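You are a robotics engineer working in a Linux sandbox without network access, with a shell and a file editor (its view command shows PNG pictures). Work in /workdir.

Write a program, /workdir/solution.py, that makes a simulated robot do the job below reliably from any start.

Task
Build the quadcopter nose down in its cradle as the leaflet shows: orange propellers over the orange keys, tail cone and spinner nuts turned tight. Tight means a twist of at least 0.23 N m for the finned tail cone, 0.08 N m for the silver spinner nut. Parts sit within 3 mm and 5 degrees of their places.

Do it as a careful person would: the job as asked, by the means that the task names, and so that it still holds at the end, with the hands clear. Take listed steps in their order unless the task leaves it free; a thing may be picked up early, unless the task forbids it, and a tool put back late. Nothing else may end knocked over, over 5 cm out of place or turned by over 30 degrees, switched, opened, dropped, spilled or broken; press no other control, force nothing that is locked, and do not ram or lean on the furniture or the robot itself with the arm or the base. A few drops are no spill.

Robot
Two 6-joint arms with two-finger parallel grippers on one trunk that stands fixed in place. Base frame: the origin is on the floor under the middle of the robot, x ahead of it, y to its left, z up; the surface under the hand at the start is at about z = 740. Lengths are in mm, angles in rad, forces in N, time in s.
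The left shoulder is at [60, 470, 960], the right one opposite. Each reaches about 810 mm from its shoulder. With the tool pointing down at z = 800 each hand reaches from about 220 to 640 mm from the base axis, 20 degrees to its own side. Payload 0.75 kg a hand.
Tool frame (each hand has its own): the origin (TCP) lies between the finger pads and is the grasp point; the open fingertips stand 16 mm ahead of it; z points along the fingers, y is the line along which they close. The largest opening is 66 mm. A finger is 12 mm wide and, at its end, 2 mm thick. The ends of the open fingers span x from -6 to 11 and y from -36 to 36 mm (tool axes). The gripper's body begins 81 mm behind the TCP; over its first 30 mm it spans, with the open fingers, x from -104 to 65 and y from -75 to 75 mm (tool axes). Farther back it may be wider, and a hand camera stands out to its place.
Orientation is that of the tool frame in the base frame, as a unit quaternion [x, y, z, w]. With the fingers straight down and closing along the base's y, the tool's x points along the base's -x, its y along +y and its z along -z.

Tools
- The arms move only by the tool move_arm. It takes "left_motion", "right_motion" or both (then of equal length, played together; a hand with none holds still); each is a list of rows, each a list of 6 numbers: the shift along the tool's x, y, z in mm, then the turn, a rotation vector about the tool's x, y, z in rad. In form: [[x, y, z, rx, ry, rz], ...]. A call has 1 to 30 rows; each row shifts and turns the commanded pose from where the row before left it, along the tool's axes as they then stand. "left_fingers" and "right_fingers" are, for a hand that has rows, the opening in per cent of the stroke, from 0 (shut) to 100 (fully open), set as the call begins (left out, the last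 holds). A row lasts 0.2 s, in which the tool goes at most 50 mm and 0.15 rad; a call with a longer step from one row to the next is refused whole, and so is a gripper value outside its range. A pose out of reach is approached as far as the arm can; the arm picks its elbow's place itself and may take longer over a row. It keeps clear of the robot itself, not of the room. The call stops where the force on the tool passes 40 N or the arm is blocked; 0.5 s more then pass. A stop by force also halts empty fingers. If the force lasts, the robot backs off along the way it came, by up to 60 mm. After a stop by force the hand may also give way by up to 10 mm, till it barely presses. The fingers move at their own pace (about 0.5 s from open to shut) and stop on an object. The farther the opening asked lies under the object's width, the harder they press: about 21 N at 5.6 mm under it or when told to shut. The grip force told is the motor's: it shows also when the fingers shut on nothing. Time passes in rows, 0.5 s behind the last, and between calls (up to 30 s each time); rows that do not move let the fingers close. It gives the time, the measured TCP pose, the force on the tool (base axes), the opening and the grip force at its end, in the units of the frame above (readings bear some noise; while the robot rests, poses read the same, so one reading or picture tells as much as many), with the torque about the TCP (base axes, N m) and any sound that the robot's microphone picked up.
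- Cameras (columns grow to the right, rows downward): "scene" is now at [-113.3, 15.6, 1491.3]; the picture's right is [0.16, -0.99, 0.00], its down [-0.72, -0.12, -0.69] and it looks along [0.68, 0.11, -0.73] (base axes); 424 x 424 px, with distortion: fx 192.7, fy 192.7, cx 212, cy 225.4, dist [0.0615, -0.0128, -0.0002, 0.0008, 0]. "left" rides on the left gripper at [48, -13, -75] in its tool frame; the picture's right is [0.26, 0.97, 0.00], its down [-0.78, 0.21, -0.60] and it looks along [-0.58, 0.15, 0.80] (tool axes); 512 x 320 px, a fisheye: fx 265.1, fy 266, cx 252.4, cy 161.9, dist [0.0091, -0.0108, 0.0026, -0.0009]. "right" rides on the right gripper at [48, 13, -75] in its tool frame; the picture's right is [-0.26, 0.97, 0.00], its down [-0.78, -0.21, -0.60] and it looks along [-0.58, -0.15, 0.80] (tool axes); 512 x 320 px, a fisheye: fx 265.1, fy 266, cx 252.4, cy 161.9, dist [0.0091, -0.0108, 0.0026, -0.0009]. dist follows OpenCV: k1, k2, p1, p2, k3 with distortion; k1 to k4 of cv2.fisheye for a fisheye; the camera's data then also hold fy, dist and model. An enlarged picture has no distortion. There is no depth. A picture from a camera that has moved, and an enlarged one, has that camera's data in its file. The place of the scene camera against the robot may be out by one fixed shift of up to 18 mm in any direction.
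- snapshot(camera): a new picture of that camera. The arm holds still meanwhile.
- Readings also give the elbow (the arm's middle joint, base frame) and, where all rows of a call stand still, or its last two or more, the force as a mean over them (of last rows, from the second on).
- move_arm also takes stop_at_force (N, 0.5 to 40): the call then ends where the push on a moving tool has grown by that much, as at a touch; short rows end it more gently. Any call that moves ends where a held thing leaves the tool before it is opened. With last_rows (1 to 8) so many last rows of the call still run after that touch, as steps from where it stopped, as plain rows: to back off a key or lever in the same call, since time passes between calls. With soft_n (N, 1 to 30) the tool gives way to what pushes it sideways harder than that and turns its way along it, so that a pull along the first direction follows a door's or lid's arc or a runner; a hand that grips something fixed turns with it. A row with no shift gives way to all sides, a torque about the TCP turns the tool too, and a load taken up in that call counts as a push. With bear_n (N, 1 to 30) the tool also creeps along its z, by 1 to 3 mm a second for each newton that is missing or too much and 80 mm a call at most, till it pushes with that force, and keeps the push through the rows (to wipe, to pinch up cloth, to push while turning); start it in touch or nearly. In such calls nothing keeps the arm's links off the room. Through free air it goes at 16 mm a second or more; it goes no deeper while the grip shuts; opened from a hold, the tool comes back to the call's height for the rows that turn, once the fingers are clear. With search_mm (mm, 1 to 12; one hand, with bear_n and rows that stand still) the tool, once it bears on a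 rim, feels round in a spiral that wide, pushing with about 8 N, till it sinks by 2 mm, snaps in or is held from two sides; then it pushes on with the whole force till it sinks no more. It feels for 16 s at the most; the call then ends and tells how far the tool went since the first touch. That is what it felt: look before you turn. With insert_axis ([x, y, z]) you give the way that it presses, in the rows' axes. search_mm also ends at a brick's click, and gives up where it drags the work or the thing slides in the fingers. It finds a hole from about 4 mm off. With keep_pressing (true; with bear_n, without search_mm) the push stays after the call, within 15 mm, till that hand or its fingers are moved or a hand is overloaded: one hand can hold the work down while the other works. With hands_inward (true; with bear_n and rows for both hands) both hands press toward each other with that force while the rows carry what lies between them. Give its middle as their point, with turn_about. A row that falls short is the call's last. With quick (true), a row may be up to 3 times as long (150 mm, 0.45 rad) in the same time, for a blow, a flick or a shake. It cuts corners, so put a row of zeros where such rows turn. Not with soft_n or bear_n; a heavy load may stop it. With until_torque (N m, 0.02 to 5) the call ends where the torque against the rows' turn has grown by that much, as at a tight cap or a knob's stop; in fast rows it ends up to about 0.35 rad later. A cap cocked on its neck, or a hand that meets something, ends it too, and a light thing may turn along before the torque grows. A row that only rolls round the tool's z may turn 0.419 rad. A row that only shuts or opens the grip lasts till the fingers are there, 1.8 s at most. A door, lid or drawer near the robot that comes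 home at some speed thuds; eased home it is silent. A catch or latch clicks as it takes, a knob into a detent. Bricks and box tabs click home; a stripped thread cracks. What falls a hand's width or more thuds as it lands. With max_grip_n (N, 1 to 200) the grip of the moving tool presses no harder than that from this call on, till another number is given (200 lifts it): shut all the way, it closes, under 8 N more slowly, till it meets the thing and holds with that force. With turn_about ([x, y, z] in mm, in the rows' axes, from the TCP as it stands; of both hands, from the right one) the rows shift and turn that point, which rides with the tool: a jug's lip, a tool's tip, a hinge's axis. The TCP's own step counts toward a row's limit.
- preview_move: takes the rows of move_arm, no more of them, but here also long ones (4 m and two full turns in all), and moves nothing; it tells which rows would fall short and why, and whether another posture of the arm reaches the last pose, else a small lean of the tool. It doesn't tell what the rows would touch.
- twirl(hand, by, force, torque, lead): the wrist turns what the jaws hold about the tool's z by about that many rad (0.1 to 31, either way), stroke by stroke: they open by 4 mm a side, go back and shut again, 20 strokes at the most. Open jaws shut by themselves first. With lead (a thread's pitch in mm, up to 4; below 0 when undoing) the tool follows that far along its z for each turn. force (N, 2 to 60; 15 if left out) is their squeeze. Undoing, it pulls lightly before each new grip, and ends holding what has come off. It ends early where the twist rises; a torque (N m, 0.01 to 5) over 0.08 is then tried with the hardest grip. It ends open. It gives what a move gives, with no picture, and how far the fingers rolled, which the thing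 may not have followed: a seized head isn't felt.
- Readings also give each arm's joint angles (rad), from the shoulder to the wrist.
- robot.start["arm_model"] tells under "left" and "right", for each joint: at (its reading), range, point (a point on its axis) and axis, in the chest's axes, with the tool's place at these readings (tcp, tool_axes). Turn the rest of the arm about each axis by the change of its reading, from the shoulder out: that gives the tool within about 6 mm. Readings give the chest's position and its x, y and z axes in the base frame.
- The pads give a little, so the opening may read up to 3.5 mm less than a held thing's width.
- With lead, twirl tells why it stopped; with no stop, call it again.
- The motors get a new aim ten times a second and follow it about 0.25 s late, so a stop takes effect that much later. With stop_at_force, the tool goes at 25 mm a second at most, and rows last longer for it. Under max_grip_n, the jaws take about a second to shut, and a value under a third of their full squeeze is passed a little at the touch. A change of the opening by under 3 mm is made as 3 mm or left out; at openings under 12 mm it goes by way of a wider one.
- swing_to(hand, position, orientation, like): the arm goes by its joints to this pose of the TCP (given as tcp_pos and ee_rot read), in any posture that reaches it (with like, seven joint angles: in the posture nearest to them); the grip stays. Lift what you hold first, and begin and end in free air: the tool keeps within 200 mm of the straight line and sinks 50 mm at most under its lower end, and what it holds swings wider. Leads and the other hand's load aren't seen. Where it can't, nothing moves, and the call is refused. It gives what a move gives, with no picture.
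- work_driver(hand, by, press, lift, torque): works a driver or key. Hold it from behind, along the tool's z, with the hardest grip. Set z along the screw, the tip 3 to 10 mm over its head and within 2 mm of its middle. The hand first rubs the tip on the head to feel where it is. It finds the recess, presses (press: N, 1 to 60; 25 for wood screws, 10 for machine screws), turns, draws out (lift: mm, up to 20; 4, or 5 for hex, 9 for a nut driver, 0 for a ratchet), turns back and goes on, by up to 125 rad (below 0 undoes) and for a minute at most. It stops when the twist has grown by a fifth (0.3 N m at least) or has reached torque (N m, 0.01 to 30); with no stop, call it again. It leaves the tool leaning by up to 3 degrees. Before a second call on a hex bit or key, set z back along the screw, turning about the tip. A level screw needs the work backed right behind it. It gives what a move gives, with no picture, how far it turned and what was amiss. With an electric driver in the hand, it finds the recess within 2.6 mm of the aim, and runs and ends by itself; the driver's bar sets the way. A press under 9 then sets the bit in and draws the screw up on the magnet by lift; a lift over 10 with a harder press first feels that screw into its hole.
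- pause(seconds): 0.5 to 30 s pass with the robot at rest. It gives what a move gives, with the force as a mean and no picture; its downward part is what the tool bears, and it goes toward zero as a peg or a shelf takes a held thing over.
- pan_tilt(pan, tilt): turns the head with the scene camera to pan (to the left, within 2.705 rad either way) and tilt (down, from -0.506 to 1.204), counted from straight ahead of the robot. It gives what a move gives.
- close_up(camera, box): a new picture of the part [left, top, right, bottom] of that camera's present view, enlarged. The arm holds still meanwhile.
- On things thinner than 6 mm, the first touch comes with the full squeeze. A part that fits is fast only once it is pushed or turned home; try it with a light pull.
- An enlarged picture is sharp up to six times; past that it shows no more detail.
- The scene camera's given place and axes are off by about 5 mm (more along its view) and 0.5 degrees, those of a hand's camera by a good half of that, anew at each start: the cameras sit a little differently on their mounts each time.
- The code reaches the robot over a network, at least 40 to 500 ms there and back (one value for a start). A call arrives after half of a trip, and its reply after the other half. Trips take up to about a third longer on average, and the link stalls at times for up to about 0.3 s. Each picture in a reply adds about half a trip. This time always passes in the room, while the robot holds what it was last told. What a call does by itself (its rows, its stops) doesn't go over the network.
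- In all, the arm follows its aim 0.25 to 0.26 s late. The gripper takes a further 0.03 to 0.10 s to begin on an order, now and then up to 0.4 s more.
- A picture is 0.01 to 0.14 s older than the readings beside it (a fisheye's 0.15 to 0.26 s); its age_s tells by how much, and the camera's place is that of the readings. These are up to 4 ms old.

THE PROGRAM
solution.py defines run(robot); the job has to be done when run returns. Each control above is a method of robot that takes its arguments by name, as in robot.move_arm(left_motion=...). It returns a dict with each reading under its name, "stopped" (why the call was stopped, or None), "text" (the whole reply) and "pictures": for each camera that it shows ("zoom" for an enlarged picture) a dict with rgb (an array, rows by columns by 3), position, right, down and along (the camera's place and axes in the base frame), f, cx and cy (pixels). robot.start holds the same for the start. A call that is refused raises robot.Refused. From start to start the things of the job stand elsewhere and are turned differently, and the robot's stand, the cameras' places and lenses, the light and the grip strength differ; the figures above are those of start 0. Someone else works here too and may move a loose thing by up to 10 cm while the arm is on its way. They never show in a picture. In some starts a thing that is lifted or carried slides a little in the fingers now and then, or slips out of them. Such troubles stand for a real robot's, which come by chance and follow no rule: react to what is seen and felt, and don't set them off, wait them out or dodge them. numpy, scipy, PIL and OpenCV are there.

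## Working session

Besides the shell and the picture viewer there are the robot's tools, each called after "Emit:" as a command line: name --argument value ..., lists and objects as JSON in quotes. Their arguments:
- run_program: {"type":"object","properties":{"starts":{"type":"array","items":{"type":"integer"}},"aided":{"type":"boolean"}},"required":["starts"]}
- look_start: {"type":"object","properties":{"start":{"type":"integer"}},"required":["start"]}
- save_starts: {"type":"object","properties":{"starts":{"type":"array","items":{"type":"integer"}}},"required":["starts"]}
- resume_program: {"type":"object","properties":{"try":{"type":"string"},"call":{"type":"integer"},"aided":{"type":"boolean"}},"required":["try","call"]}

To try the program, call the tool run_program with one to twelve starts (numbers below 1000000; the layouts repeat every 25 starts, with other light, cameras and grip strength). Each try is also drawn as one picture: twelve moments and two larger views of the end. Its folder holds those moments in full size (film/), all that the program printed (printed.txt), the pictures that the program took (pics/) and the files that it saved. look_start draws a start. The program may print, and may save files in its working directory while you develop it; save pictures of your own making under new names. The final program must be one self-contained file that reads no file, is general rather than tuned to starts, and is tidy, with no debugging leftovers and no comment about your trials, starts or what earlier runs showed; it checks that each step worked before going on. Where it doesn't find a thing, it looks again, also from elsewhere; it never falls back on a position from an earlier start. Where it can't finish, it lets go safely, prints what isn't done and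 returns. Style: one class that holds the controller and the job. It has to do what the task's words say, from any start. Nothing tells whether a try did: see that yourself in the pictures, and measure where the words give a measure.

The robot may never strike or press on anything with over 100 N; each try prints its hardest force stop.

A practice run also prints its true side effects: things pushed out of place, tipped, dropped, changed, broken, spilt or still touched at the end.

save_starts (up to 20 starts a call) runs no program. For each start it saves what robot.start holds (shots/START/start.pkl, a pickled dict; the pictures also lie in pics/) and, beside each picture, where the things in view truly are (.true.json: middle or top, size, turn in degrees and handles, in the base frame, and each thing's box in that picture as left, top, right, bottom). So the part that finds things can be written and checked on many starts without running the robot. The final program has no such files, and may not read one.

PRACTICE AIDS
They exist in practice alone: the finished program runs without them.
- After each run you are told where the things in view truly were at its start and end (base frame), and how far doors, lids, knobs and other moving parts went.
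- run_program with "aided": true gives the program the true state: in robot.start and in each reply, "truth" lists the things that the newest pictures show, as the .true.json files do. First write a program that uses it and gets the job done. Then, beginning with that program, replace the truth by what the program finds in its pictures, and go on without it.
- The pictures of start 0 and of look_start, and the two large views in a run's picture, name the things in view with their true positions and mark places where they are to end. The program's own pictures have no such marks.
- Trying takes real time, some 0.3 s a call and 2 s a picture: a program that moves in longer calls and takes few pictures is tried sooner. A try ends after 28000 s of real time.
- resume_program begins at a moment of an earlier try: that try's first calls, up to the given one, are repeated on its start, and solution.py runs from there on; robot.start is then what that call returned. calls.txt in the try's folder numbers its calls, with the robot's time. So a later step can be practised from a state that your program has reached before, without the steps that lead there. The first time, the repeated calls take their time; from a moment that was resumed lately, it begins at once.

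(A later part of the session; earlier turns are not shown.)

Emit:
run_program --starts '[13,46,18,12,15,16,17,19,24]' --aided true

```text
start 13: the program ran to its end; ended at 3399 s after 2149 calls; force stops 0; side effects: none; picture: runs/050_start13/film.png
truly, at the start (base frame, mm): keyed fuselage middle [610.0, -175.0, 832.0], turned -90.0 degrees; green slim pack middle [612.0, -352.0, 776.0], turned 105.0 degrees; round controller middle [467.0, -72.0, 753.0], turned -67.0 degrees; motor wing middle [409.0, 372.0, 759.0], turned -15.0 degrees; orange propeller middle [480.0, -175.0, 761.0], turned -70.0 degrees; motor wing middle [363.0, 93.0, 775.0], turned 99.0 degrees; white propeller middle [480.0, -282.0, 761.0], turned -70.0 degrees; motor wing middle [625.0, 366.0, 766.0], turned -171.0 degrees; orange propeller middle [530.0, -175.0, 761.0], turned -70.0 degrees; motor wing middle [446.0, 201.0, 775.0], turned -178.0 degrees; white propeller middle [530.0, -282.0, 761.0], turned -70.0 degrees; finned tail cone middle [635.0, -20.0, 775.0], turned 26.0 degrees; silver spinner nut middle [449.0, -432.0, 749.0], turned -37.0 degrees; silver spinner nut middle [319.0, -331.0, 749.0], turned 86.0 degrees; silver spinner nut middle [312.0, -156.0, 749.0], turned -173.0 degrees; craft parts holder middle [510.0, -250.0, 752.0], turned -90.0 degrees
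truly, at the end (base frame, mm): keyed fuselage middle [540.0, 50.0, 838.0], turned -91.0 degrees; motor wing middle [471.0, 50.0, 914.0], turned 179.0 degrees; orange propeller middle [538.0, -56.0, 944.0], turned -155.0 degrees; motor wing middle [610.0, 49.0, 915.0], turned -1.0 degrees; white propeller middle [435.0, 50.0, 944.0], turned 45.0 degrees; motor wing middle [541.0, 119.0, 915.0], turned 89.0 degrees; orange propeller middle [541.0, 154.0, 945.0], turned 147.0 degrees; motor wing middle [539.0, -20.0, 914.0], turned -91.0 degrees; white propeller middle [645.0, 48.0, 945.0], turned 109.0 degrees; finned tail cone middle [540.0, 49.0, 959.0], turned -151.0 degrees; silver spinner nut middle [646.0, 48.0, 957.0], turned -35.0 degrees; silver spinner nut middle [539.0, -57.0, 956.0], turned -87.0 degrees; silver spinner nut middle [541.0, 155.0, 957.0], turned -35.0 degrees; silver spinner nut middle [434.0, 50.0, 956.0], turned 139.0 degrees
Setback: the left hand is kept from the nut.
Setback: the left arm was stopped: stopped in row 7 (left hand): the held thing left the tool; the commanded pose is now the measured one.
The quadcopter is built.

start 46: the program ran to its end; ended at 958 s after 662 calls; force stops 0; side effects: tq battery is still touched; picture: runs/050_start46/film.png
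truly, at the start (base frame, mm): keyed fuselage middle [616.0, -189.0, 832.0], turned -89.0 degrees; green slim pack middle [401.0, -196.0, 776.0], turned -35.0 degrees; round controller middle [576.0, -85.0, 753.0], turned 68.0 degrees; motor wing middle [456.0, 401.0, 757.0], turned -93.0 degrees; orange propeller middle [486.0, -190.0, 761.0], turned -69.0 degrees; motor wing middle [643.0, 187.0, 775.0], turned -102.0 degrees; white propeller middle [487.0, -297.0, 761.0], turned -69.0 degrees; motor wing middle [614.0, 453.0, 778.0], turned -133.0 degrees; orange propeller middle [536.0, -190.0, 761.0], turned -69.0 degrees; motor wing middle [505.0, 195.0, 775.0], turned 123.0 degrees; white propeller middle [537.0, -297.0, 761.0], turned -69.0 degrees; finned tail cone middle [681.0, -350.0, 779.0], turned -124.0 degrees; silver spinner nut middle [366.0, -419.0, 749.0], turned 48.0 degrees; silver spinner nut middle [479.0, -429.0, 749.0], turned 135.0 degrees; silver spinner nut middle [423.0, -97.0, 749.0], turned -41.0 degrees; silver spinner nut middle [435.0, -13.0, 749.0], turned 52.0 degrees
truly, at the end (base frame, mm): keyed fuselage middle [540.0, 50.0, 838.0], turned -90.0 degrees; green slim pack middle [365.0, 89.0, 820.0], turned 58.0 degrees; round controller middle [576.0, -85.0, 753.0], turned 68.0 degrees; motor wing middle [472.0, 50.0, 916.0], turned 180.0 degrees; orange propeller middle [486.0, -190.0, 761.0], turned -69.0 degrees; motor wing middle [541.0, -20.0, 914.0], turned -90.0 degrees; white propeller middle [487.0, -297.0, 761.0], turned -69.0 degrees; motor wing middle [541.0, 119.0, 915.0], turned 90.0 degrees; orange propeller middle [536.0, -190.0, 761.0], turned -69.0 degrees; motor wing middle [611.0, 50.0, 913.0],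 turned 0.0 degrees; white propeller middle [537.0, -297.0, 761.0], turned -69.0 degrees; finned tail cone middle [681.0, -350.0, 779.0], turned -124.0 degrees; silver spinner nut middle [366.0, -419.0, 749.0], turned 48.0 degrees; silver spinner nut middle [479.0, -429.0, 749.0], turned 135.0 degrees; silver spinner nut middle [423.0, -97.0, 749.0], turned -41.0 degrees; silver spinner nut middle [435.0, -13.0, 749.0], turned 52.0 degrees
Setback: the left arm does not reach.
Setback: the left arm does not reach.
Setback: the left arm does not reach.
Setback: the left arm does not reach.
Setback: the pack has moved.
Setback: the left arm does not reach.
)
    ~~~~~~~~~~~~^^^^^^^^^^^^^^
  File "/workdir/dev/built.py", line 2776, in attempt
    self.troubled(error)  # DEV
    ~~~~~~~~~~~~~^^^^^^^
  File "/workdir/dev/harness.py", line 79, in troubled
    if s.ntr>getattr(s,'most',25) or s.setbacks>=getattr(s,'in_row',9): raise Stop('stop')
                                                                        ^^^^^^^^^^^^^^^^^^
harness.Stop: stop

start 18: the program ran to its end; ended at 1328 s after 1047 calls; force stops 0; side effects: tq prop1 is still touched; picture: runs/050_start18/film.png
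truly, at the start (base frame, mm): keyed fuselage middle [610.0, -175.0, 832.0], turned -90.0 degrees; green slim pack middle [352.0, 13.0, 770.0], turned 118.0 degrees; round controller middle [410.0, -65.0, 753.0], turned -128.0 degrees; motor wing middle [468.0, 234.0, 777.0], turned -87.0 degrees; orange propeller middle [480.0, -175.0, 761.0], turned -70.0 degrees; motor wing middle [399.0, 91.0, 775.0], turned -17.0 degrees; white propeller middle [480.0, -282.0, 761.0], turned -70.0 degrees; motor wing middle [360.0, 351.0, 757.0], turned 17.0 degrees; orange propeller middle [530.0, -175.0, 761.0], turned -70.0 degrees; motor wing middle [608.0, 297.0, 785.0], turned -128.0 degrees; white propeller middle [530.0, -282.0, 761.0], turned -70.0 degrees; finned tail cone middle [498.0, -452.0, 775.0], turned 6.0 degrees; silver spinner nut middle [309.0, 89.0, 749.0], turned -155.0 degrees; silver spinner nut middle [577.0, -328.0, 755.0], turned 5.0 degrees; silver spinner nut middle [411.0, -285.0, 755.0], turned 122.0 degrees; silver spinner nut middle [356.0, -274.0, 749.0], turned 121.0 degrees
truly, at the end (base frame, mm): keyed fuselage middle [540.0, 50.0, 838.0], turned -91.0 degrees; green slim pack middle [540.0, 50.0, 885.0], turned -91.0 degrees; round controller middle [541.0, 49.0, 929.0], turned -91.0 degrees; motor wing middle [539.0, -20.0, 914.0], turned -91.0 degrees; orange propeller middle [480.0, -175.0, 761.0], turned -70.0 degrees; motor wing middle [610.0, 48.0, 914.0], turned -1.0 degrees; white propeller middle [476.0, -283.0, 812.0], turned -67.0 degrees; motor wing middle [471.0, 51.0, 915.0], turned 179.0 degrees; orange propeller middle [529.0, -176.0, 761.0], turned -25.0 degrees; motor wing middle [541.0, 119.0, 915.0], turned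 89.0 degrees; white propeller middle [530.0, -282.0, 761.0], turned -70.0 degrees; finned tail cone middle [541.0, 50.0, 959.0], turned 59.0 degrees; silver spinner nut middle [309.0, 89.0, 749.0], turned -155.0 degrees; silver spinner nut middle [577.0, -328.0, 755.0], turned 5.0 degrees; silver spinner nut middle [411.0, -285.0, 755.0], turned 122.0 degrees; silver spinner nut middle [356.0, -274.0, 749.0], turned 121.0 degrees
Setback: the fuselage is not where it was.
Setback: the left arm does not reach.
Setback: the left arm was stopped: stopped in row 5 (left hand): the held thing left the tool; the commanded pose is now the measured one.
Setback: the left arm was stopped: stopped in row 6 (left hand): the held thing left the tool; the commanded pose is now the measured one.
Setback: no way is found to hold the white propeller for its seat.
Setback: no way is found to hold the white propeller for its seat.
Setback: no way is found to hold the white propeller for its seat.
Setback: no way is found to hold the white propeller for its seat.
Setback: no way is found to hold the white propeller for its seat.
Setback: no way is found to hold the white propeller for its seat.
)
    ~~~~~~~~~~~~^^^^^^^^^^^^^^
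  File "/workdir/dev/built.py", line 2776, in attempt
    self.troubled(error)  # DEV
    ~~~~~~~~~~~~~^^^^^^^
  File "/workdir/dev/harness.py", line 79, in troubled
    if s.ntr>getattr(s,'most',25) or s.setbacks>=getattr(s,'in_row',9): raise Stop('stop')
                                                                        ^^^^^^^^^^^^^^^^^^
harness.Stop: stop

start 12: the program ran to its end; ended at 2389 s after 1582 calls; force stops 0; side effects: none; picture: runs/050_start12/film.png
truly, at the start (base frame, mm): keyed fuselage middle [512.0, 44.0, 832.0], turned -87.0 degrees; green slim pack middle [280.0, 25.0, 776.0], turned -45.0 degrees; round controller middle [299.0, -158.0, 759.0], turned -43.0 degrees; motor wing middle [586.0, 261.0, 775.0], turned -15.0 degrees; orange propeller middle [383.0, 37.0, 761.0], turned -67.0 degrees; motor wing middle [647.0, 570.0, 775.0], turned -57.0 degrees; white propeller middle [388.0, -70.0, 761.0], turned -67.0 degrees; motor wing middle [600.0, 370.0, 775.0], turned 44.0 degrees; orange propeller middle [432.0, 39.0, 761.0], turned -67.0 degrees; motor wing middle [348.0, 290.0, 775.0], turned -88.0 degrees; white propeller middle [438.0, -67.0, 761.0], turned -67.0 degrees; finned tail cone middle [533.0, -159.0, 780.0], turned -106.0 degrees; silver spinner nut middle [388.0, 120.0, 749.0], turned -70.0 degrees; silver spinner nut middle [440.0, -274.0, 749.0], turned 57.0 degrees; silver spinner nut middle [613.0, -59.0, 749.0], turned 19.0 degrees; silver spinner nut middle [415.0, -142.0, 755.0], turned -175.0 degrees
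truly, at the end (base frame, mm): keyed fuselage middle [490.0, 200.0, 838.0], turned -91.0 degrees; green slim pack middle [489.0, 199.0, 885.0], turned -1.0 degrees; round controller middle [489.0, 198.0, 929.0], turned 0.0 degrees; motor wing middle [559.0, 198.0, 915.0], turned -1.0 degrees; orange propeller middle [487.0, 93.0, 943.0], turned -44.0 degrees; motor wing middle [420.0, 200.0, 914.0], turned 179.0 degrees; white propeller middle [595.0, 197.0, 945.0], turned -38.0 degrees; motor wing middle [490.0, 268.0, 916.0], turned 89.0 degrees; orange propeller middle [490.0, 304.0, 946.0], turned -17.0 degrees; motor wing middle [488.0, 129.0, 914.0], turned -91.0 degrees; white propeller middle [383.0, 200.0, 943.0], turned -46.0 degrees; finned tail cone middle [489.0, 198.0, 959.0], turned -46.0 degrees; silver spinner nut middle [490.0, 304.0, 958.0], turned -34.0 degrees; silver spinner nut middle [487.0, 92.0, 955.0], turned 55.0 degrees; silver spinner nut middle [383.0, 200.0, 956.0], turned 78.0 degrees; silver spinner nut middle [595.0, 197.0, 958.0], turned -131.0 degrees
The quadcopter is built.

start 15: the program ran to its end; ended at 3347 s after 1708 calls; force stops 0; side effects: none; picture: runs/050_start15/film.png
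truly, at the start (base frame, mm): keyed fuselage middle [510.0, -207.0, 832.0], turned -84.0 degrees; green slim pack middle [411.0, -64.0, 770.0], turned 6.0 degrees; round controller middle [569.0, -360.0, 759.0], turned -4.0 degrees; motor wing middle [473.0, 329.0, 758.0], turned -107.0 degrees; orange propeller middle [381.0, -220.0, 761.0], turned -64.0 degrees; motor wing middle [384.0, 372.0, 777.0], turned 131.0 degrees; white propeller middle [392.0, -326.0, 761.0], turned -64.0 degrees; motor wing middle [685.0, 284.0, 775.0], turned 106.0 degrees; orange propeller middle [430.0, -215.0, 761.0], turned -64.0 degrees; motor wing middle [614.0, 159.0, 775.0], turned 70.0 degrees; white propeller middle [441.0, -321.0, 761.0], turned -64.0 degrees; finned tail cone middle [608.0, -78.0, 775.0], turned 56.0 degrees; silver spinner nut middle [258.0, -98.0, 749.0], turned -81.0 degrees; silver spinner nut middle [300.0, 37.0, 749.0], turned -136.0 degrees; silver spinner nut middle [519.0, -125.0, 749.0], turned -52.0 degrees; silver spinner nut middle [280.0, -327.0, 755.0], turned -98.0 degrees
truly, at the end (base frame, mm): keyed fuselage middle [490.0, 50.0, 838.0], turned -91.0 degrees; green slim pack middle [490.0, 49.0, 885.0], turned -1.0 degrees; motor wing middle [421.0, 49.0, 915.0], turned 179.0 degrees; orange propeller middle [492.0, 154.0, 946.0], turned -32.0 degrees; motor wing middle [560.0, 48.0, 914.0], turned -1.0 degrees; white propeller middle [596.0, 47.0, 944.0], turned -134.0 degrees; motor wing middle [489.0, -21.0, 914.0], turned -91.0 degrees; orange propeller middle [489.0, -57.0, 943.0], turned -142.0 degrees; motor wing middle [491.0, 118.0, 915.0], turned 89.0 degrees; white propeller middle [385.0, 49.0, 945.0], turned 62.0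 degrees; finned tail cone middle [490.0, 48.0, 959.0], turned -15.0 degrees; silver spinner nut middle [492.0, 154.0, 958.0], turned -52.0 degrees; silver spinner nut middle [489.0, -58.0, 955.0], turned -143.0 degrees; silver spinner nut middle [385.0, 49.0, 957.0], turned -21.0 degrees; silver spinner nut middle [596.0, 47.0, 957.0], turned -176.0 degrees; wing holder middle [411.0, 297.0, 755.0], turned -95.0 degrees
The quadcopter is built.

start 16: the program ran to its end; ended at 2729 s after 1791 calls; force stops 0; side effects: none; picture: runs/050_start16/film.png
truly, at the start (base frame, mm): keyed fuselage middle [530.0, -112.0, 832.0], turned -94.0 degrees; green slim pack middle [296.0, -333.0, 770.0], turned -101.0 degrees; round controller middle [368.0, -294.0, 759.0], turned 165.0 degrees; motor wing middle [359.0, 163.0, 775.0], turned 158.0 degrees; orange propeller middle [400.0, -103.0, 761.0], turned -74.0 degrees; motor wing middle [372.0, 462.0, 755.0], turned -118.0 degrees; white propeller middle [393.0, -210.0, 761.0], turned -74.0 degrees; motor wing middle [490.0, 217.0, 753.0], turned -141.0 degrees; orange propeller middle [450.0, -106.0, 761.0], turned -74.0 degrees; motor wing middle [602.0, 433.0, 775.0], turned -31.0 degrees; white propeller middle [443.0, -213.0, 761.0], turned -74.0 degrees; finned tail cone middle [559.0, -301.0, 779.0], turned 142.0 degrees; silver spinner nut middle [367.0, 97.0, 749.0], turned 115.0 degrees; silver spinner nut middle [300.0, -74.0, 755.0], turned -74.0 degrees; silver spinner nut middle [270.0, -375.0, 749.0], turned 172.0 degrees; craft parts holder middle [425.0, -180.0, 752.0], turned -94.0 degrees
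truly, at the end (base frame, mm): keyed fuselage middle [490.0, 50.0, 838.0], turned -90.0 degrees; green slim pack middle [490.0, 49.0, 884.0], turned -180.0 degrees; round controller middle [491.0, 49.0, 929.0], turned 1.0 degrees; motor wing middle [491.0, -20.0, 914.0], turned -90.0 degrees; orange propeller middle [491.0, -56.0, 944.0], turned 47.0 degrees; motor wing middle [421.0, 49.0, 914.0], turned -180.0 degrees; white propeller middle [385.0, 49.0, 944.0], turned 88.0 degrees; motor wing middle [490.0, 119.0, 915.0], turned 90.0 degrees; orange propeller middle [489.0, 155.0, 944.0], turned 149.0 degrees; motor wing middle [560.0, 50.0, 915.0], turned 0.0 degrees; white propeller middle [595.0, 50.0, 944.0], turned -89.0 degrees; finned tail cone middle [490.0, 50.0, 959.0], turned 165.0 degrees; silver spinner nut middle [489.0, 155.0, 957.0], turned -175.0 degrees; silver spinner nut middle [596.0, 50.0, 957.0], turned -5.0 degrees; silver spinner nut middle [384.0, 49.0, 957.0], turned 20.0 degrees; silver spinner nut middle [491.0, -56.0, 957.0], turned -26.0 degrees
The quadcopter is built.

start 17: the program ran to its end; ended at 3501 s after 2750 calls; force stops 8, the hardest at 63 N; side effects: none; picture: runs/050_start17/film.png
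truly, at the start (base frame, mm): keyed fuselage middle [490.0, -159.0, 832.0], turned -90.0 degrees; green slim pack middle [555.0, -308.0, 773.0], turned -44.0 degrees; round controller middle [254.0, -155.0, 759.0], turned 23.0 degrees; motor wing middle [295.0, 288.0, 762.0], turned -11.0 degrees; orange propeller middle [360.0, -159.0, 761.0], turned -70.0 degrees; motor wing middle [418.0, 167.0, 775.0], turned -84.0 degrees; white propeller middle [360.0, -266.0, 761.0], turned -70.0 degrees; motor wing middle [361.0, 455.0, 775.0], turned -23.0 degrees; orange propeller middle [410.0, -159.0, 761.0], turned -70.0 degrees; motor wing middle [597.0, 247.0, 775.0], turned 77.0 degrees; white propeller middle [410.0, -266.0, 761.0], turned -70.0 degrees; finned tail cone middle [370.0, -448.0, 775.0], turned 48.0 degrees; silver spinner nut middle [327.0, 114.0, 749.0], turned 45.0 degrees; silver spinner nut middle [493.0, -63.0, 749.0], turned -160.0 degrees; silver spinner nut middle [479.0, -331.0, 755.0], turned 34.0 degrees; silver spinner nut middle [396.0, -54.0, 749.0], turned -160.0 degrees
truly, at the end (base frame, mm): keyed fuselage middle [440.0, 50.0, 838.0], turned -90.0 degrees; round controller middle [438.0, 51.0, 929.0], turned -89.0 degrees; motor wing middle [438.0, 120.0, 914.0], turned 90.0 degrees; orange propeller middle [437.0, -55.0, 945.0], turned -135.0 degrees; motor wing middle [507.0, 50.0, 916.0], turned 0.0 degrees; white propeller middle [332.0, 51.0, 942.0], turned -100.0 degrees; motor wing middle [438.0, -19.0, 915.0], turned -90.0 degrees; orange propeller middle [437.0, 156.0, 944.0], turned -152.0 degrees; motor wing middle [368.0, 50.0, 913.0], turned 180.0 degrees; white propeller middle [542.0, 50.0, 947.0], turned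 88.0 degrees; finned tail cone middle [437.0, 50.0, 959.0], turned -134.0 degrees; silver spinner nut middle [437.0, -56.0, 957.0], turned 126.0 degrees; silver spinner nut middle [542.0, 50.0, 960.0], turned 169.0 degrees; silver spinner nut middle [436.0, 156.0, 957.0], turned 40.0 degrees; craft parts holder middle [390.0, -234.0, 752.0], turned -90.0 degrees; wing holder middle [410.0, 335.0, 755.0], turned -90.0 degrees
Setback: the nut is not where it was.
Setback: the right arm was stopped: stopped in row 4 (right hand): the force on the tool passed its limit at 46 N (the readings are from after the stop); the commanded pose is now the measured one.
Setback: the right arm was stopped: stopped in row 3 (right hand): the force on the tool passed its limit at 52 N (the readings are from after the stop); the commanded pose is now the measured one.
Setback: the right arm was stopped: stopped in row 3 (right hand): the force on the tool passed its limit at 63 N (the readings are from after the stop); the commanded pose is now the measured one.
Setback: the right arm was stopped: stopped in row 3 (right hand): the force on the tool passed its limit at 49 N (the readings are from after the stop); the commanded pose is now the measured one.
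Setback: the nut does not go in.
Setback: the right arm does not reach.
Setback: the nut does not go in.
Setback: no nut is found.
Setback: no nut is found.
Setback: no nut is found.
Setback: no nut is found.
Setback: no nut is found.
Setback: no nut is found.
)
    ~~~~~~~~~~~~^^^^^^^^^^^^^^
  File "/workdir/dev/built.py", line 2776, in attempt
    self.troubled(error)  # DEV
    ~~~~~~~~~~~~~^^^^^^^
  File "/workdir/dev/harness.py", line 79, in troubled
    if s.ntr>getattr(s,'most',25) or s.setbacks>=getattr(s,'in_row',9): raise Stop('stop')
                                                                        ^^^^^^^^^^^^^^^^^^
harness.Stop: stop

start 19: the program ran to its end; ended at 2586 s after 1629 calls; force stops 0; side effects: none; picture: runs/050_start19/film.png
truly, at the start (base frame, mm): keyed fuselage middle [521.0, -145.0, 832.0], turned -89.0 degrees; green slim pack middle [273.0, -30.0, 770.0], turned -165.0 degrees; round controller middle [350.0, -14.0, 753.0], turned 146.0 degrees; motor wing middle [577.0, 505.0, 775.0], turned -2.0 degrees; orange propeller middle [391.0, -148.0, 761.0], turned -69.0 degrees; motor wing middle [381.0, 175.0, 775.0], turned 33.0 degrees; white propeller middle [393.0, -255.0, 761.0], turned -69.0 degrees; motor wing middle [327.0, 304.0, 775.0], turned 109.0 degrees; orange propeller middle [441.0, -147.0, 761.0], turned -69.0 degrees; motor wing middle [577.0, 304.0, 780.0], turned -90.0 degrees; white propeller middle [443.0, -254.0, 761.0], turned -69.0 degrees; finned tail cone middle [574.0, -352.0, 778.0], turned 11.0 degrees; silver spinner nut middle [560.0, -21.0, 749.0], turned 63.0 degrees; silver spinner nut middle [295.0, -210.0, 755.0], turned 48.0 degrees; silver spinner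 nut middle [453.0, -382.0, 749.0], turned 87.0 degrees; craft parts holder middle [423.0, -222.0, 752.0], turned -89.0 degrees
truly, at the end (base frame, mm): keyed fuselage middle [490.0, 100.0, 838.0], turned 90.0 degrees; green slim pack middle [490.0, 99.0, 885.0], turned -90.0 degrees; round controller middle [491.0, 98.0, 929.0], turned -180.0 degrees; motor wing middle [490.0, 29.0, 914.0], turned -90.0 degrees; orange propeller middle [489.0, -7.0, 943.0], turned 47.0 degrees; motor wing middle [560.0, 99.0, 914.0], turned 0.0 degrees; white propeller middle [596.0, 98.0, 944.0], turned 132.0 degrees; motor wing middle [491.0, 168.0, 916.0], turned 90.0 degrees; orange propeller middle [491.0, 204.0, 946.0], turned -68.0 degrees; motor wing middle [421.0, 99.0, 915.0], turned 180.0 degrees; white propeller middle [385.0, 99.0, 945.0], turned 55.0 degrees; finned tail cone middle [491.0, 98.0, 959.0], turned 29.0 degrees; silver spinner nut middle [385.0, 99.0, 957.0], turned 81.0 degrees; silver spinner nut middle [596.0, 98.0, 956.0], turned 122.0 degrees; silver spinner nut middle [491.0, 204.0, 958.0], turned 11.0 degrees; silver spinner nut middle [490.0, -8.0, 955.0], turned -156.0 degrees
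The quadcopter is built.

start 24: the program ran to its end; ended at 2963 s after 2193 calls; force stops 0; side effects: none; picture: runs/050_start24/film.png
truly, at the start (base frame, mm): keyed fuselage middle [560.0, -175.0, 832.0], turned -90.0 degrees; green slim pack middle [393.0, -464.0, 770.0], turned -43.0 degrees; round controller middle [584.0, -62.0, 753.0], turned -133.0 degrees; motor wing middle [611.0, 141.0, 775.0], turned -58.0 degrees; orange propeller middle [430.0, -175.0, 761.0], turned -70.0 degrees; motor wing middle [531.0, 413.0, 778.0], turned -41.0 degrees; white propeller middle [430.0, -282.0, 761.0], turned -70.0 degrees; motor wing middle [481.0, 193.0, 775.0], turned 89.0 degrees; orange propeller middle [480.0, -175.0, 761.0], turned -70.0 degrees; motor wing middle [325.0, 78.0, 775.0], turned -38.0 degrees; white propeller middle [480.0, -282.0, 761.0], turned -70.0 degrees; finned tail cone middle [734.0, -348.0, 775.0], turned -129.0 degrees; silver spinner nut middle [478.0, -56.0, 749.0], turned 112.0 degrees; silver spinner nut middle [289.0, -174.0, 749.0], turned 34.0 degrees; silver spinner nut middle [493.0, -26.0, 747.0], turned 180.0 degrees; silver spinner nut middle [470.0, -105.0, 749.0], turned -100.0 degrees
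truly, at the end (base frame, mm): keyed fuselage middle [490.0, 50.0, 838.0], turned -91.0 degrees; green slim pack middle [490.0, 49.0, 885.0], turned 179.0 degrees; motor wing middle [492.0, 118.0, 915.0], turned 89.0 degrees; orange propeller middle [492.0, 154.0, 946.0], turned -49.0 degrees; motor wing middle [421.0, 50.0, 915.0], turned 179.0 degrees; white propeller middle [385.0, 50.0, 944.0], turned 55.0 degrees; motor wing middle [560.0, 47.0, 914.0], turned -1.0 degrees; orange propeller middle [488.0, -57.0, 943.0], turned 41.0 degrees; motor wing middle [489.0, -21.0, 914.0], turned -91.0 degrees; white propeller middle [596.0, 47.0, 944.0], turned -134.0 degrees; finned tail cone middle [490.0, 48.0, 959.0], turned -151.0 degrees; silver spinner nut middle [384.0, 50.0, 957.0], turned 149.0 degrees; silver spinner nut middle [488.0, -57.0, 956.0], turned -7.0 degrees; silver spinner nut middle [596.0, 46.0, 957.0], turned -5.0 degrees; silver spinner nut middle [493.0, 154.0, 958.0], turned -44.0 degrees; wing holder middle [409.0, 359.0, 755.0], turned -99.0 degrees
Setback: the wing jams.
The quadcopter is built.
```

```bash
cd /workdir; grep -n "SEAT" runs/050_start46/log.txt | tail -8 | head -3; awk '/SEAT 13 pack/{f=1} f' runs/050_start46/log.txt | grep -v "CHECKPOINT" | grep -v "fit .* scene" | cut -c1-200 | head -90
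```

```text
264:[510s cpu53 c350] SEAT 7 wing [543.92 156.35 924.89]
318:[616s cpu59 c432] SEAT 10 wing [438.5   52.   926.82]
370:[731s cpu68 c507] SEAT 13 pack [542.07  51.01 854.95]
[731s cpu68 c507] SEAT 13 pack [542.07  51.01 854.95]
[740s cpu68 c510]   fit 238 right pack q0.76 n400 d0.3/1.2 r0.2
[740s cpu68 c510]    oriented pack True
[740s cpu73 c510] pick_for pack [3.27 0.04] [0.29  inf] [6.42 2.94]
[749s cpu73 c512]   fit 239 right pack q0.78 n351 d0.9/0.8 r0.3
[749s cpu73 c512]    oriented pack True
[751s cpu73 c514]   fit 240 right pack q0.76 n370 d0.2/0.6 r0.2
[751s cpu73 c514]    oriented pack True
[754s cpu73 c516] grip pack width 30.4 29.0 [ 0.38 -0.33  1.97 -0.07  0.23  0.12]
[756s cpu73 c518]   fit 241 right pack q0.84 n340 d1.1/0.6 r0.4
[756s cpu73 c518]    oriented pack True
[756s cpu73 c518] fetch right inf False
[756s cpu73 c518]   swap 15.967084176962633 relay 2.8610600305838605
[762s cpu74 c520]   fit 242 right pack q0.87 n336 d0.0/0.1 r0.1
[762s cpu74 c520]    oriented pack True
[767s cpu74 c523]    lower left 0.6 lag 0.6
[770s cpu74 c526]   fit 243 right pack q0.79 n356 d1.7/0.5 r0.7
[770s cpu74 c526]    oriented pack True
[780s cpu74 c529]   fit 244 left pack q0.85 n400 d1.0/-0.3 r0.3
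[780s cpu74 c529]    oriented pack True
[780s cpu74 c529] pick_for pack [0.07 0.11] [0.29  inf] [0.9 inf]
[785s cpu74 c531]   fit 245 left pack q0.76 n400 d1.0/1.6 r0.7
[785s cpu74 c531]    oriented pack True
[787s cpu75 c533]   fit 246 left pack q0.75 n400 d0.8/1.1 r0.5
[787s cpu75 c533]    oriented pack True
[792s cpu75 c536] grip pack width 30.4 29.0 [ 0.93 -0.29  0.06  0.51 -0.19 -0.27]
[794s cpu75 c538]   fit 247 left pack q0.74 n397 d0.4/0.3 r1.1
[794s cpu75 c538]    oriented pack False
[794s cpu75 c538] fetch left inf False
[794s cpu75 c538]   swap 15.976284530289202 relay 5.17290011772346
[801s cpu75 c540]   fit 248 left pack q0.75 n332 d0.6/1.0 r0.6
[801s cpu75 c540]    oriented pack False
[801s cpu75 c540] SETBACK RuntimeError('the left arm does not reach') slide:1840 < put_down:2108 < fetch:2189 < fit:2345 < install:2706 < install:81 < advance:2786
[801s cpu76 c541]   fit 249 left pack q0.76 n400 d0.3/-0.3 r1.5
[801s cpu76 c541]    oriented pack True
[801s cpu76 c551] SEAT 13 pack [542.14  51.08 855.09]
[801s cpu76 c551] fetch left 0.3017521911768094 False
[814s cpu77 c553]   fit 260 left pack q0.70 n400 d0.3/0.5 r0.5
[814s cpu77 c553]    oriented pack False
[814s cpu77 c554]   fit 261 left pack q0.74 n332 d0.2/0.2 r1.5
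[814s cpu77 c554]    oriented pack True
[814s cpu77 c555]   fit 262 right fuselage q0.80 n63 d1.3/1.7 r0.7
[814s cpu77 c557]    oriented pack None
[821s cpu77 c559]   fit 265 right pack q0.81 n337 d0.8/2.7 r1.6
[821s cpu77 c559]    oriented pack None
[821s cpu77 c560]   fit 266 right fuselage q0.86 n310 d0.5/0.1 r0.0
[825s cpu78 c562]   fit 267 right pack q0.73 n272 d0.8/-0.1 r0.7
[825s cpu78 c562]    oriented pack None
[825s cpu78 c563]   fit 268 right fuselage q0.79 n382 d0.6/-0.2 r0.2
[830s cpu78 c565]   fit 269 right pack q0.79 n362 d1.5/2.1 r0.7
[830s cpu78 c565]    oriented pack None
[830s cpu78 c566]   fit 270 right fuselage q0.81 n302 d0.4/0.7 r0.3
[833s cpu78 c568]   fit 271 right pack q0.70 n374 d1.2/1.8 r0.5
[833s cpu78 c568]    oriented pack None
[833s cpu79 c569]   fit 272 right fuselage q0.78 n330 d0.8/-0.3 r0.2
[833s cpu79 c569] lined pack [ -0.6    0.32 149.6 ] rot [-179.81   -0.88    0.57] [-1.6, 2.6, -1.2] 29.0
[833s cpu79 c569] SETBACK RuntimeError('the left arm does not reach') slide:1840 < land:2275 < enter:2298 < fit:2347 < install:2706 < install:81 < advance:2786
[840s cpu79 c571]   fit 273 left pack q0.66 n333 d0.2/-0.2 r0.9
[840s cpu79 c571]    oriented pack True
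[840s cpu79 c581] SEAT 13 pack [542.57  51.2  854.69]
[840s cpu79 c581] fetch left inf False
[840s cpu83 c581]   swap 16.126665772602497 relay 6.749823942323341
[854s cpu83 c583]   fit 284 left pack q0.74 n331 d0.3/0.2 r0.6
[854s cpu83 c583]    oriented pack False
[854s cpu83 c583] SETBACK RuntimeError('the left arm does not reach') slide:1840 < put_down:2108 < fetch:2189 < fit:2345 < install:2706 < install:81 < advance:2786
[854s cpu84 c584]   fit 285 left pack q0.78 n400 d0.1/-0.1 r0.7
[854s cpu84 c584]    oriented pack True
[854s cpu84 c594] SEAT 13 pack [542.57  51.19 854.65]
[854s cpu84 c594] fetch left 0.3005700979653139 False
[865s cpu84 c596]   fit 296 left pack q0.69 n400 d0.1/-0.3 r0.5
[865s cpu84 c596]    oriented pack False
[865s cpu85 c597]   fit 297 left pack q0.71 n332 d0.2/-0.3 r1.2
[865s cpu85 c597]    oriented pack True
[865s cpu85 c598]   fit 298 right fuselage q0.78 n37 d1.2/0.6 r0.5
[865s cpu85 c600]    oriented pack None
[872s cpu85 c602]   fit 301 right pack q0.81 n359 d0.8/3.1 r1.5
[872s cpu85 c602]    oriented pack None
[872s cpu85 c603]   fit 302 right fuselage q0.79 n344 d0.3/-0.1 r0.2
[877s cpu85 c605]   fit 303 right pack q0.85 n270 d2.5/-0.0 r1.0
[877s cpu85 c605]    oriented pack None
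[877s cpu85 c606]   fit 304 right fuselage q0.78 n400 d0.7/-0.5 r0.1
[881s cpu86 c608]   fit 305 right pack q0.79 n313 d1.7/1.4 r0.5
[881s cpu86 c608]    oriented pack None
[881s cpu86 c609]   fit 306 right fuselage q0.83 n400 d0.5/-0.3 r0.1
[884s cpu86 c611]   fit 307 right pack q0.75 n262 d0.9/1.9 r0.3
[884s cpu86 c611]    oriented pack None
[884s cpu86 c612]   fit 308 right fuselage q0.80 n400 d0.8/-1.2 r0.1
[884s cpu86 c612] lined pack [  1.83  -1.39 150.54] rot [179.4    2.15   0.09] [-2.5, 2.1, -1.6] 29.0
[884s cpu86 c612] SETBACK RuntimeError('the left arm does not reach') slide:1840 < land:2275 < enter:2298 < fit:2347 < install:2706 < install:81 < advance:2786
[890s cpu86 c614]   fit 309 left pack q0.66 n332 d0.4/0.2 r0.8
```

```bash
cd /workdir; grep -n "def label_test" -B32 -A28 src/d_vision.py; grep -n "def pack_model" -A18 src/c_parts.py; cd dev; python3 fits.py 50:46 4 1 244-249 260-261 265-265 267-267
```

```text
209-            break
210-    return best
211-
212-
213-def fit_noise(picture, shape, T):
214-    """The covariance of a fit's errors that no number of edge samples takes away; it is widest along the ray."""
215-    ray = shape.middle - inv(T)[:3, 3]
216-    distance = np.linalg.norm(ray)
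217-    blur = 0.1 + 0.15 * distance / picture.f
218-    cov = spread(blur, np.degrees(blur / shape.radius))
219-    cov[:3, :3] += np.outer(ray, ray) * (blur / shape.radius) ** 2
220-    A = adjoint(pose(p=shape.middle))
221-    return A @ cov @ A.T
222-
223-
224-def colours_at(picture, points, others):
225-    """The colours of those points, given in the camera's axes, that show."""
226-    for shape, T, margin in others:
227-        points = points[~hidden(apply(inv(T), points), inv(T)[:3, 3], shape, margin)]
228-    pixels = project(picture, points).round().astype(int)
229-    return picture.rgb[tuple(pixels[((pixels >= 0) & (pixels < picture.size)).all(1)].T[::-1])] + 2.0
230-
231-
232-def key_test(picture, thing, T, others):
233-    """Whether the orange keys of the thing at T show where they should, and not a quarter turn off; None if neither."""
234-    counts = []
235-    for U in (T, T @ KINDS[thing.kind].flip):
236-        red, _, blue = colours_at(picture, apply(U, KINDS[thing.kind].keys), [*others, (thing.shape, U, -0.5)]).T
237-        counts.append((red > 1.9 * blue).sum())
238-    return counts[0] > counts[1] if max(counts) > 5 + 3 * min(counts) else None
239-
240-
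241:def label_test(picture, thing, T, others):
242-    """Whether the pack at T has its white label where it should; None if no end of it shows."""
243-    eye, top = inv(T)[:3, 3], KINDS[thing.kind].top[2]
244-    z = top * (eye[2] > top / 2)
245-    middle, rim = (colours_at(picture, apply(T, points), others) for points in
246-                   (np.vstack([circle(r, z, 12) for r in (3, 6, 9)]), mirrored([(13, 0, z), (0, 13, z)], 0, 1)))
247-    if len(middle) < 15 or len(rim) < 4 or (eye[2] - z) * (1 if z else -1) < 0.25 * np.linalg.norm(eye - z * Z):
248-        return None
249-    white = (middle.min(1) > 0.7 * middle.max(1)) & (middle.min(1) > 1.25 * np.median(rim.min(1)))
250-    return (white.mean() > 0.7) == (z > 0)
251-
252-
253-# ---------------------------------------------------------------- finding things on the table
254-
255-def top_view(tiles, C, low, high, zoom):
256-    """Joins enlarged pictures of the camera at C into one that looks straight down from there on a part of the table,
257-    with `zoom` pixels to the millimetre."""
258-    def lens(f, centre):
259-        return np.array([[f, 0, centre[0]], [0, f, centre[1]], [0, 0, 1]])
260-
261-    cy, cx, f = zoom * (np.r_[high, TABLE] - C[:3, 3]) * (1, 1, -1)
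262-    view = dict(f=f, cx=cx, cy=cy, position=C[:3, 3], right=-Y, down=-X, along=-Z)
263-    size, total, weights = tuple((zoom * np.subtract(high, low))[::-1].astype(int)), 0, 0
264-    for picture in tiles:
265-        H = (lens(f, (cx - 0.5, cy - 0.5)) @ told_pose(view)[:3, :3].T @ C[:3, :3]
266-             @ np.linalg.inv(lens(picture.f, picture.centre)))
267-        ramp = np.minimum.outer(*(np.minimum(np.arange(n), np.arange(n)[::-1]) for n in picture.size[::-1])).clip(0, 12)
268-        weight = cv2.warpPerspective(ramp.astype(np.float32), H, size)[..., None] ** 2 + 1e-4
269-        total = total + weight * cv2.warpPerspective(picture.rgb, H, size, flags=cv2.INTER_CUBIC, borderMode=cv2.BORDER_REPLICATE)
61:def pack_model(side=15.18, top=61.32, bevel=2.3, label=11.16, print_side=12.63, print_foot=8.13, print_top=48.12):
62-    body = np.vstack([box(side, side - bevel, (bevel, top - bevel)), box(side - bevel, side, (bevel, top - bevel)),
63-                      box(side - bevel, side - bevel, (0, top))])
64-    sides = [patch((side, -print_side, print_foot), 2 * print_side * Y, (print_top - print_foot) * Z, "black")]
65-    return ([solid(body, "green", 60)],
66-            [patch((-label, -label, top), 2 * label * X, 2 * label * Y, "white")] + round_about(sides, 4))
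67-
68-
69-def controller_model(plug=14.46, disc_foot=8.26, disc=23.07, disc_top=10.54, board=13.79, low_board=15.69,
70-                     board_foot=23.22, board_top=24.65, bolt_at=11.27, bolt=2.18, bolt_top=25.46, chip=6.37):
71-    bolts = [solid(lathe([(bolt, disc_top), (bolt, bolt_top)], 12, (bolt_at, bolt_at, 0)), "gold")]
72-    return ([solid(box(plug, plug, (0, disc_foot)), "black"),
73-             solid(lathe([(disc, disc_foot), (disc, disc_top)], 48), "blue"),
74-             solid(box(board, board, (low_board, low_board + 1.2)), "blue"),
75-             solid(box(board - 2, board - 2, (low_board, board_foot)), None, drawn=False),
76-             solid(box(board, board, (board_foot, board_top)), "blue")] + round_about(bolts, 4),
77-            [outline(circle(chip, board_top + 1.0, 4), Z, "black")])
78-
79-
```

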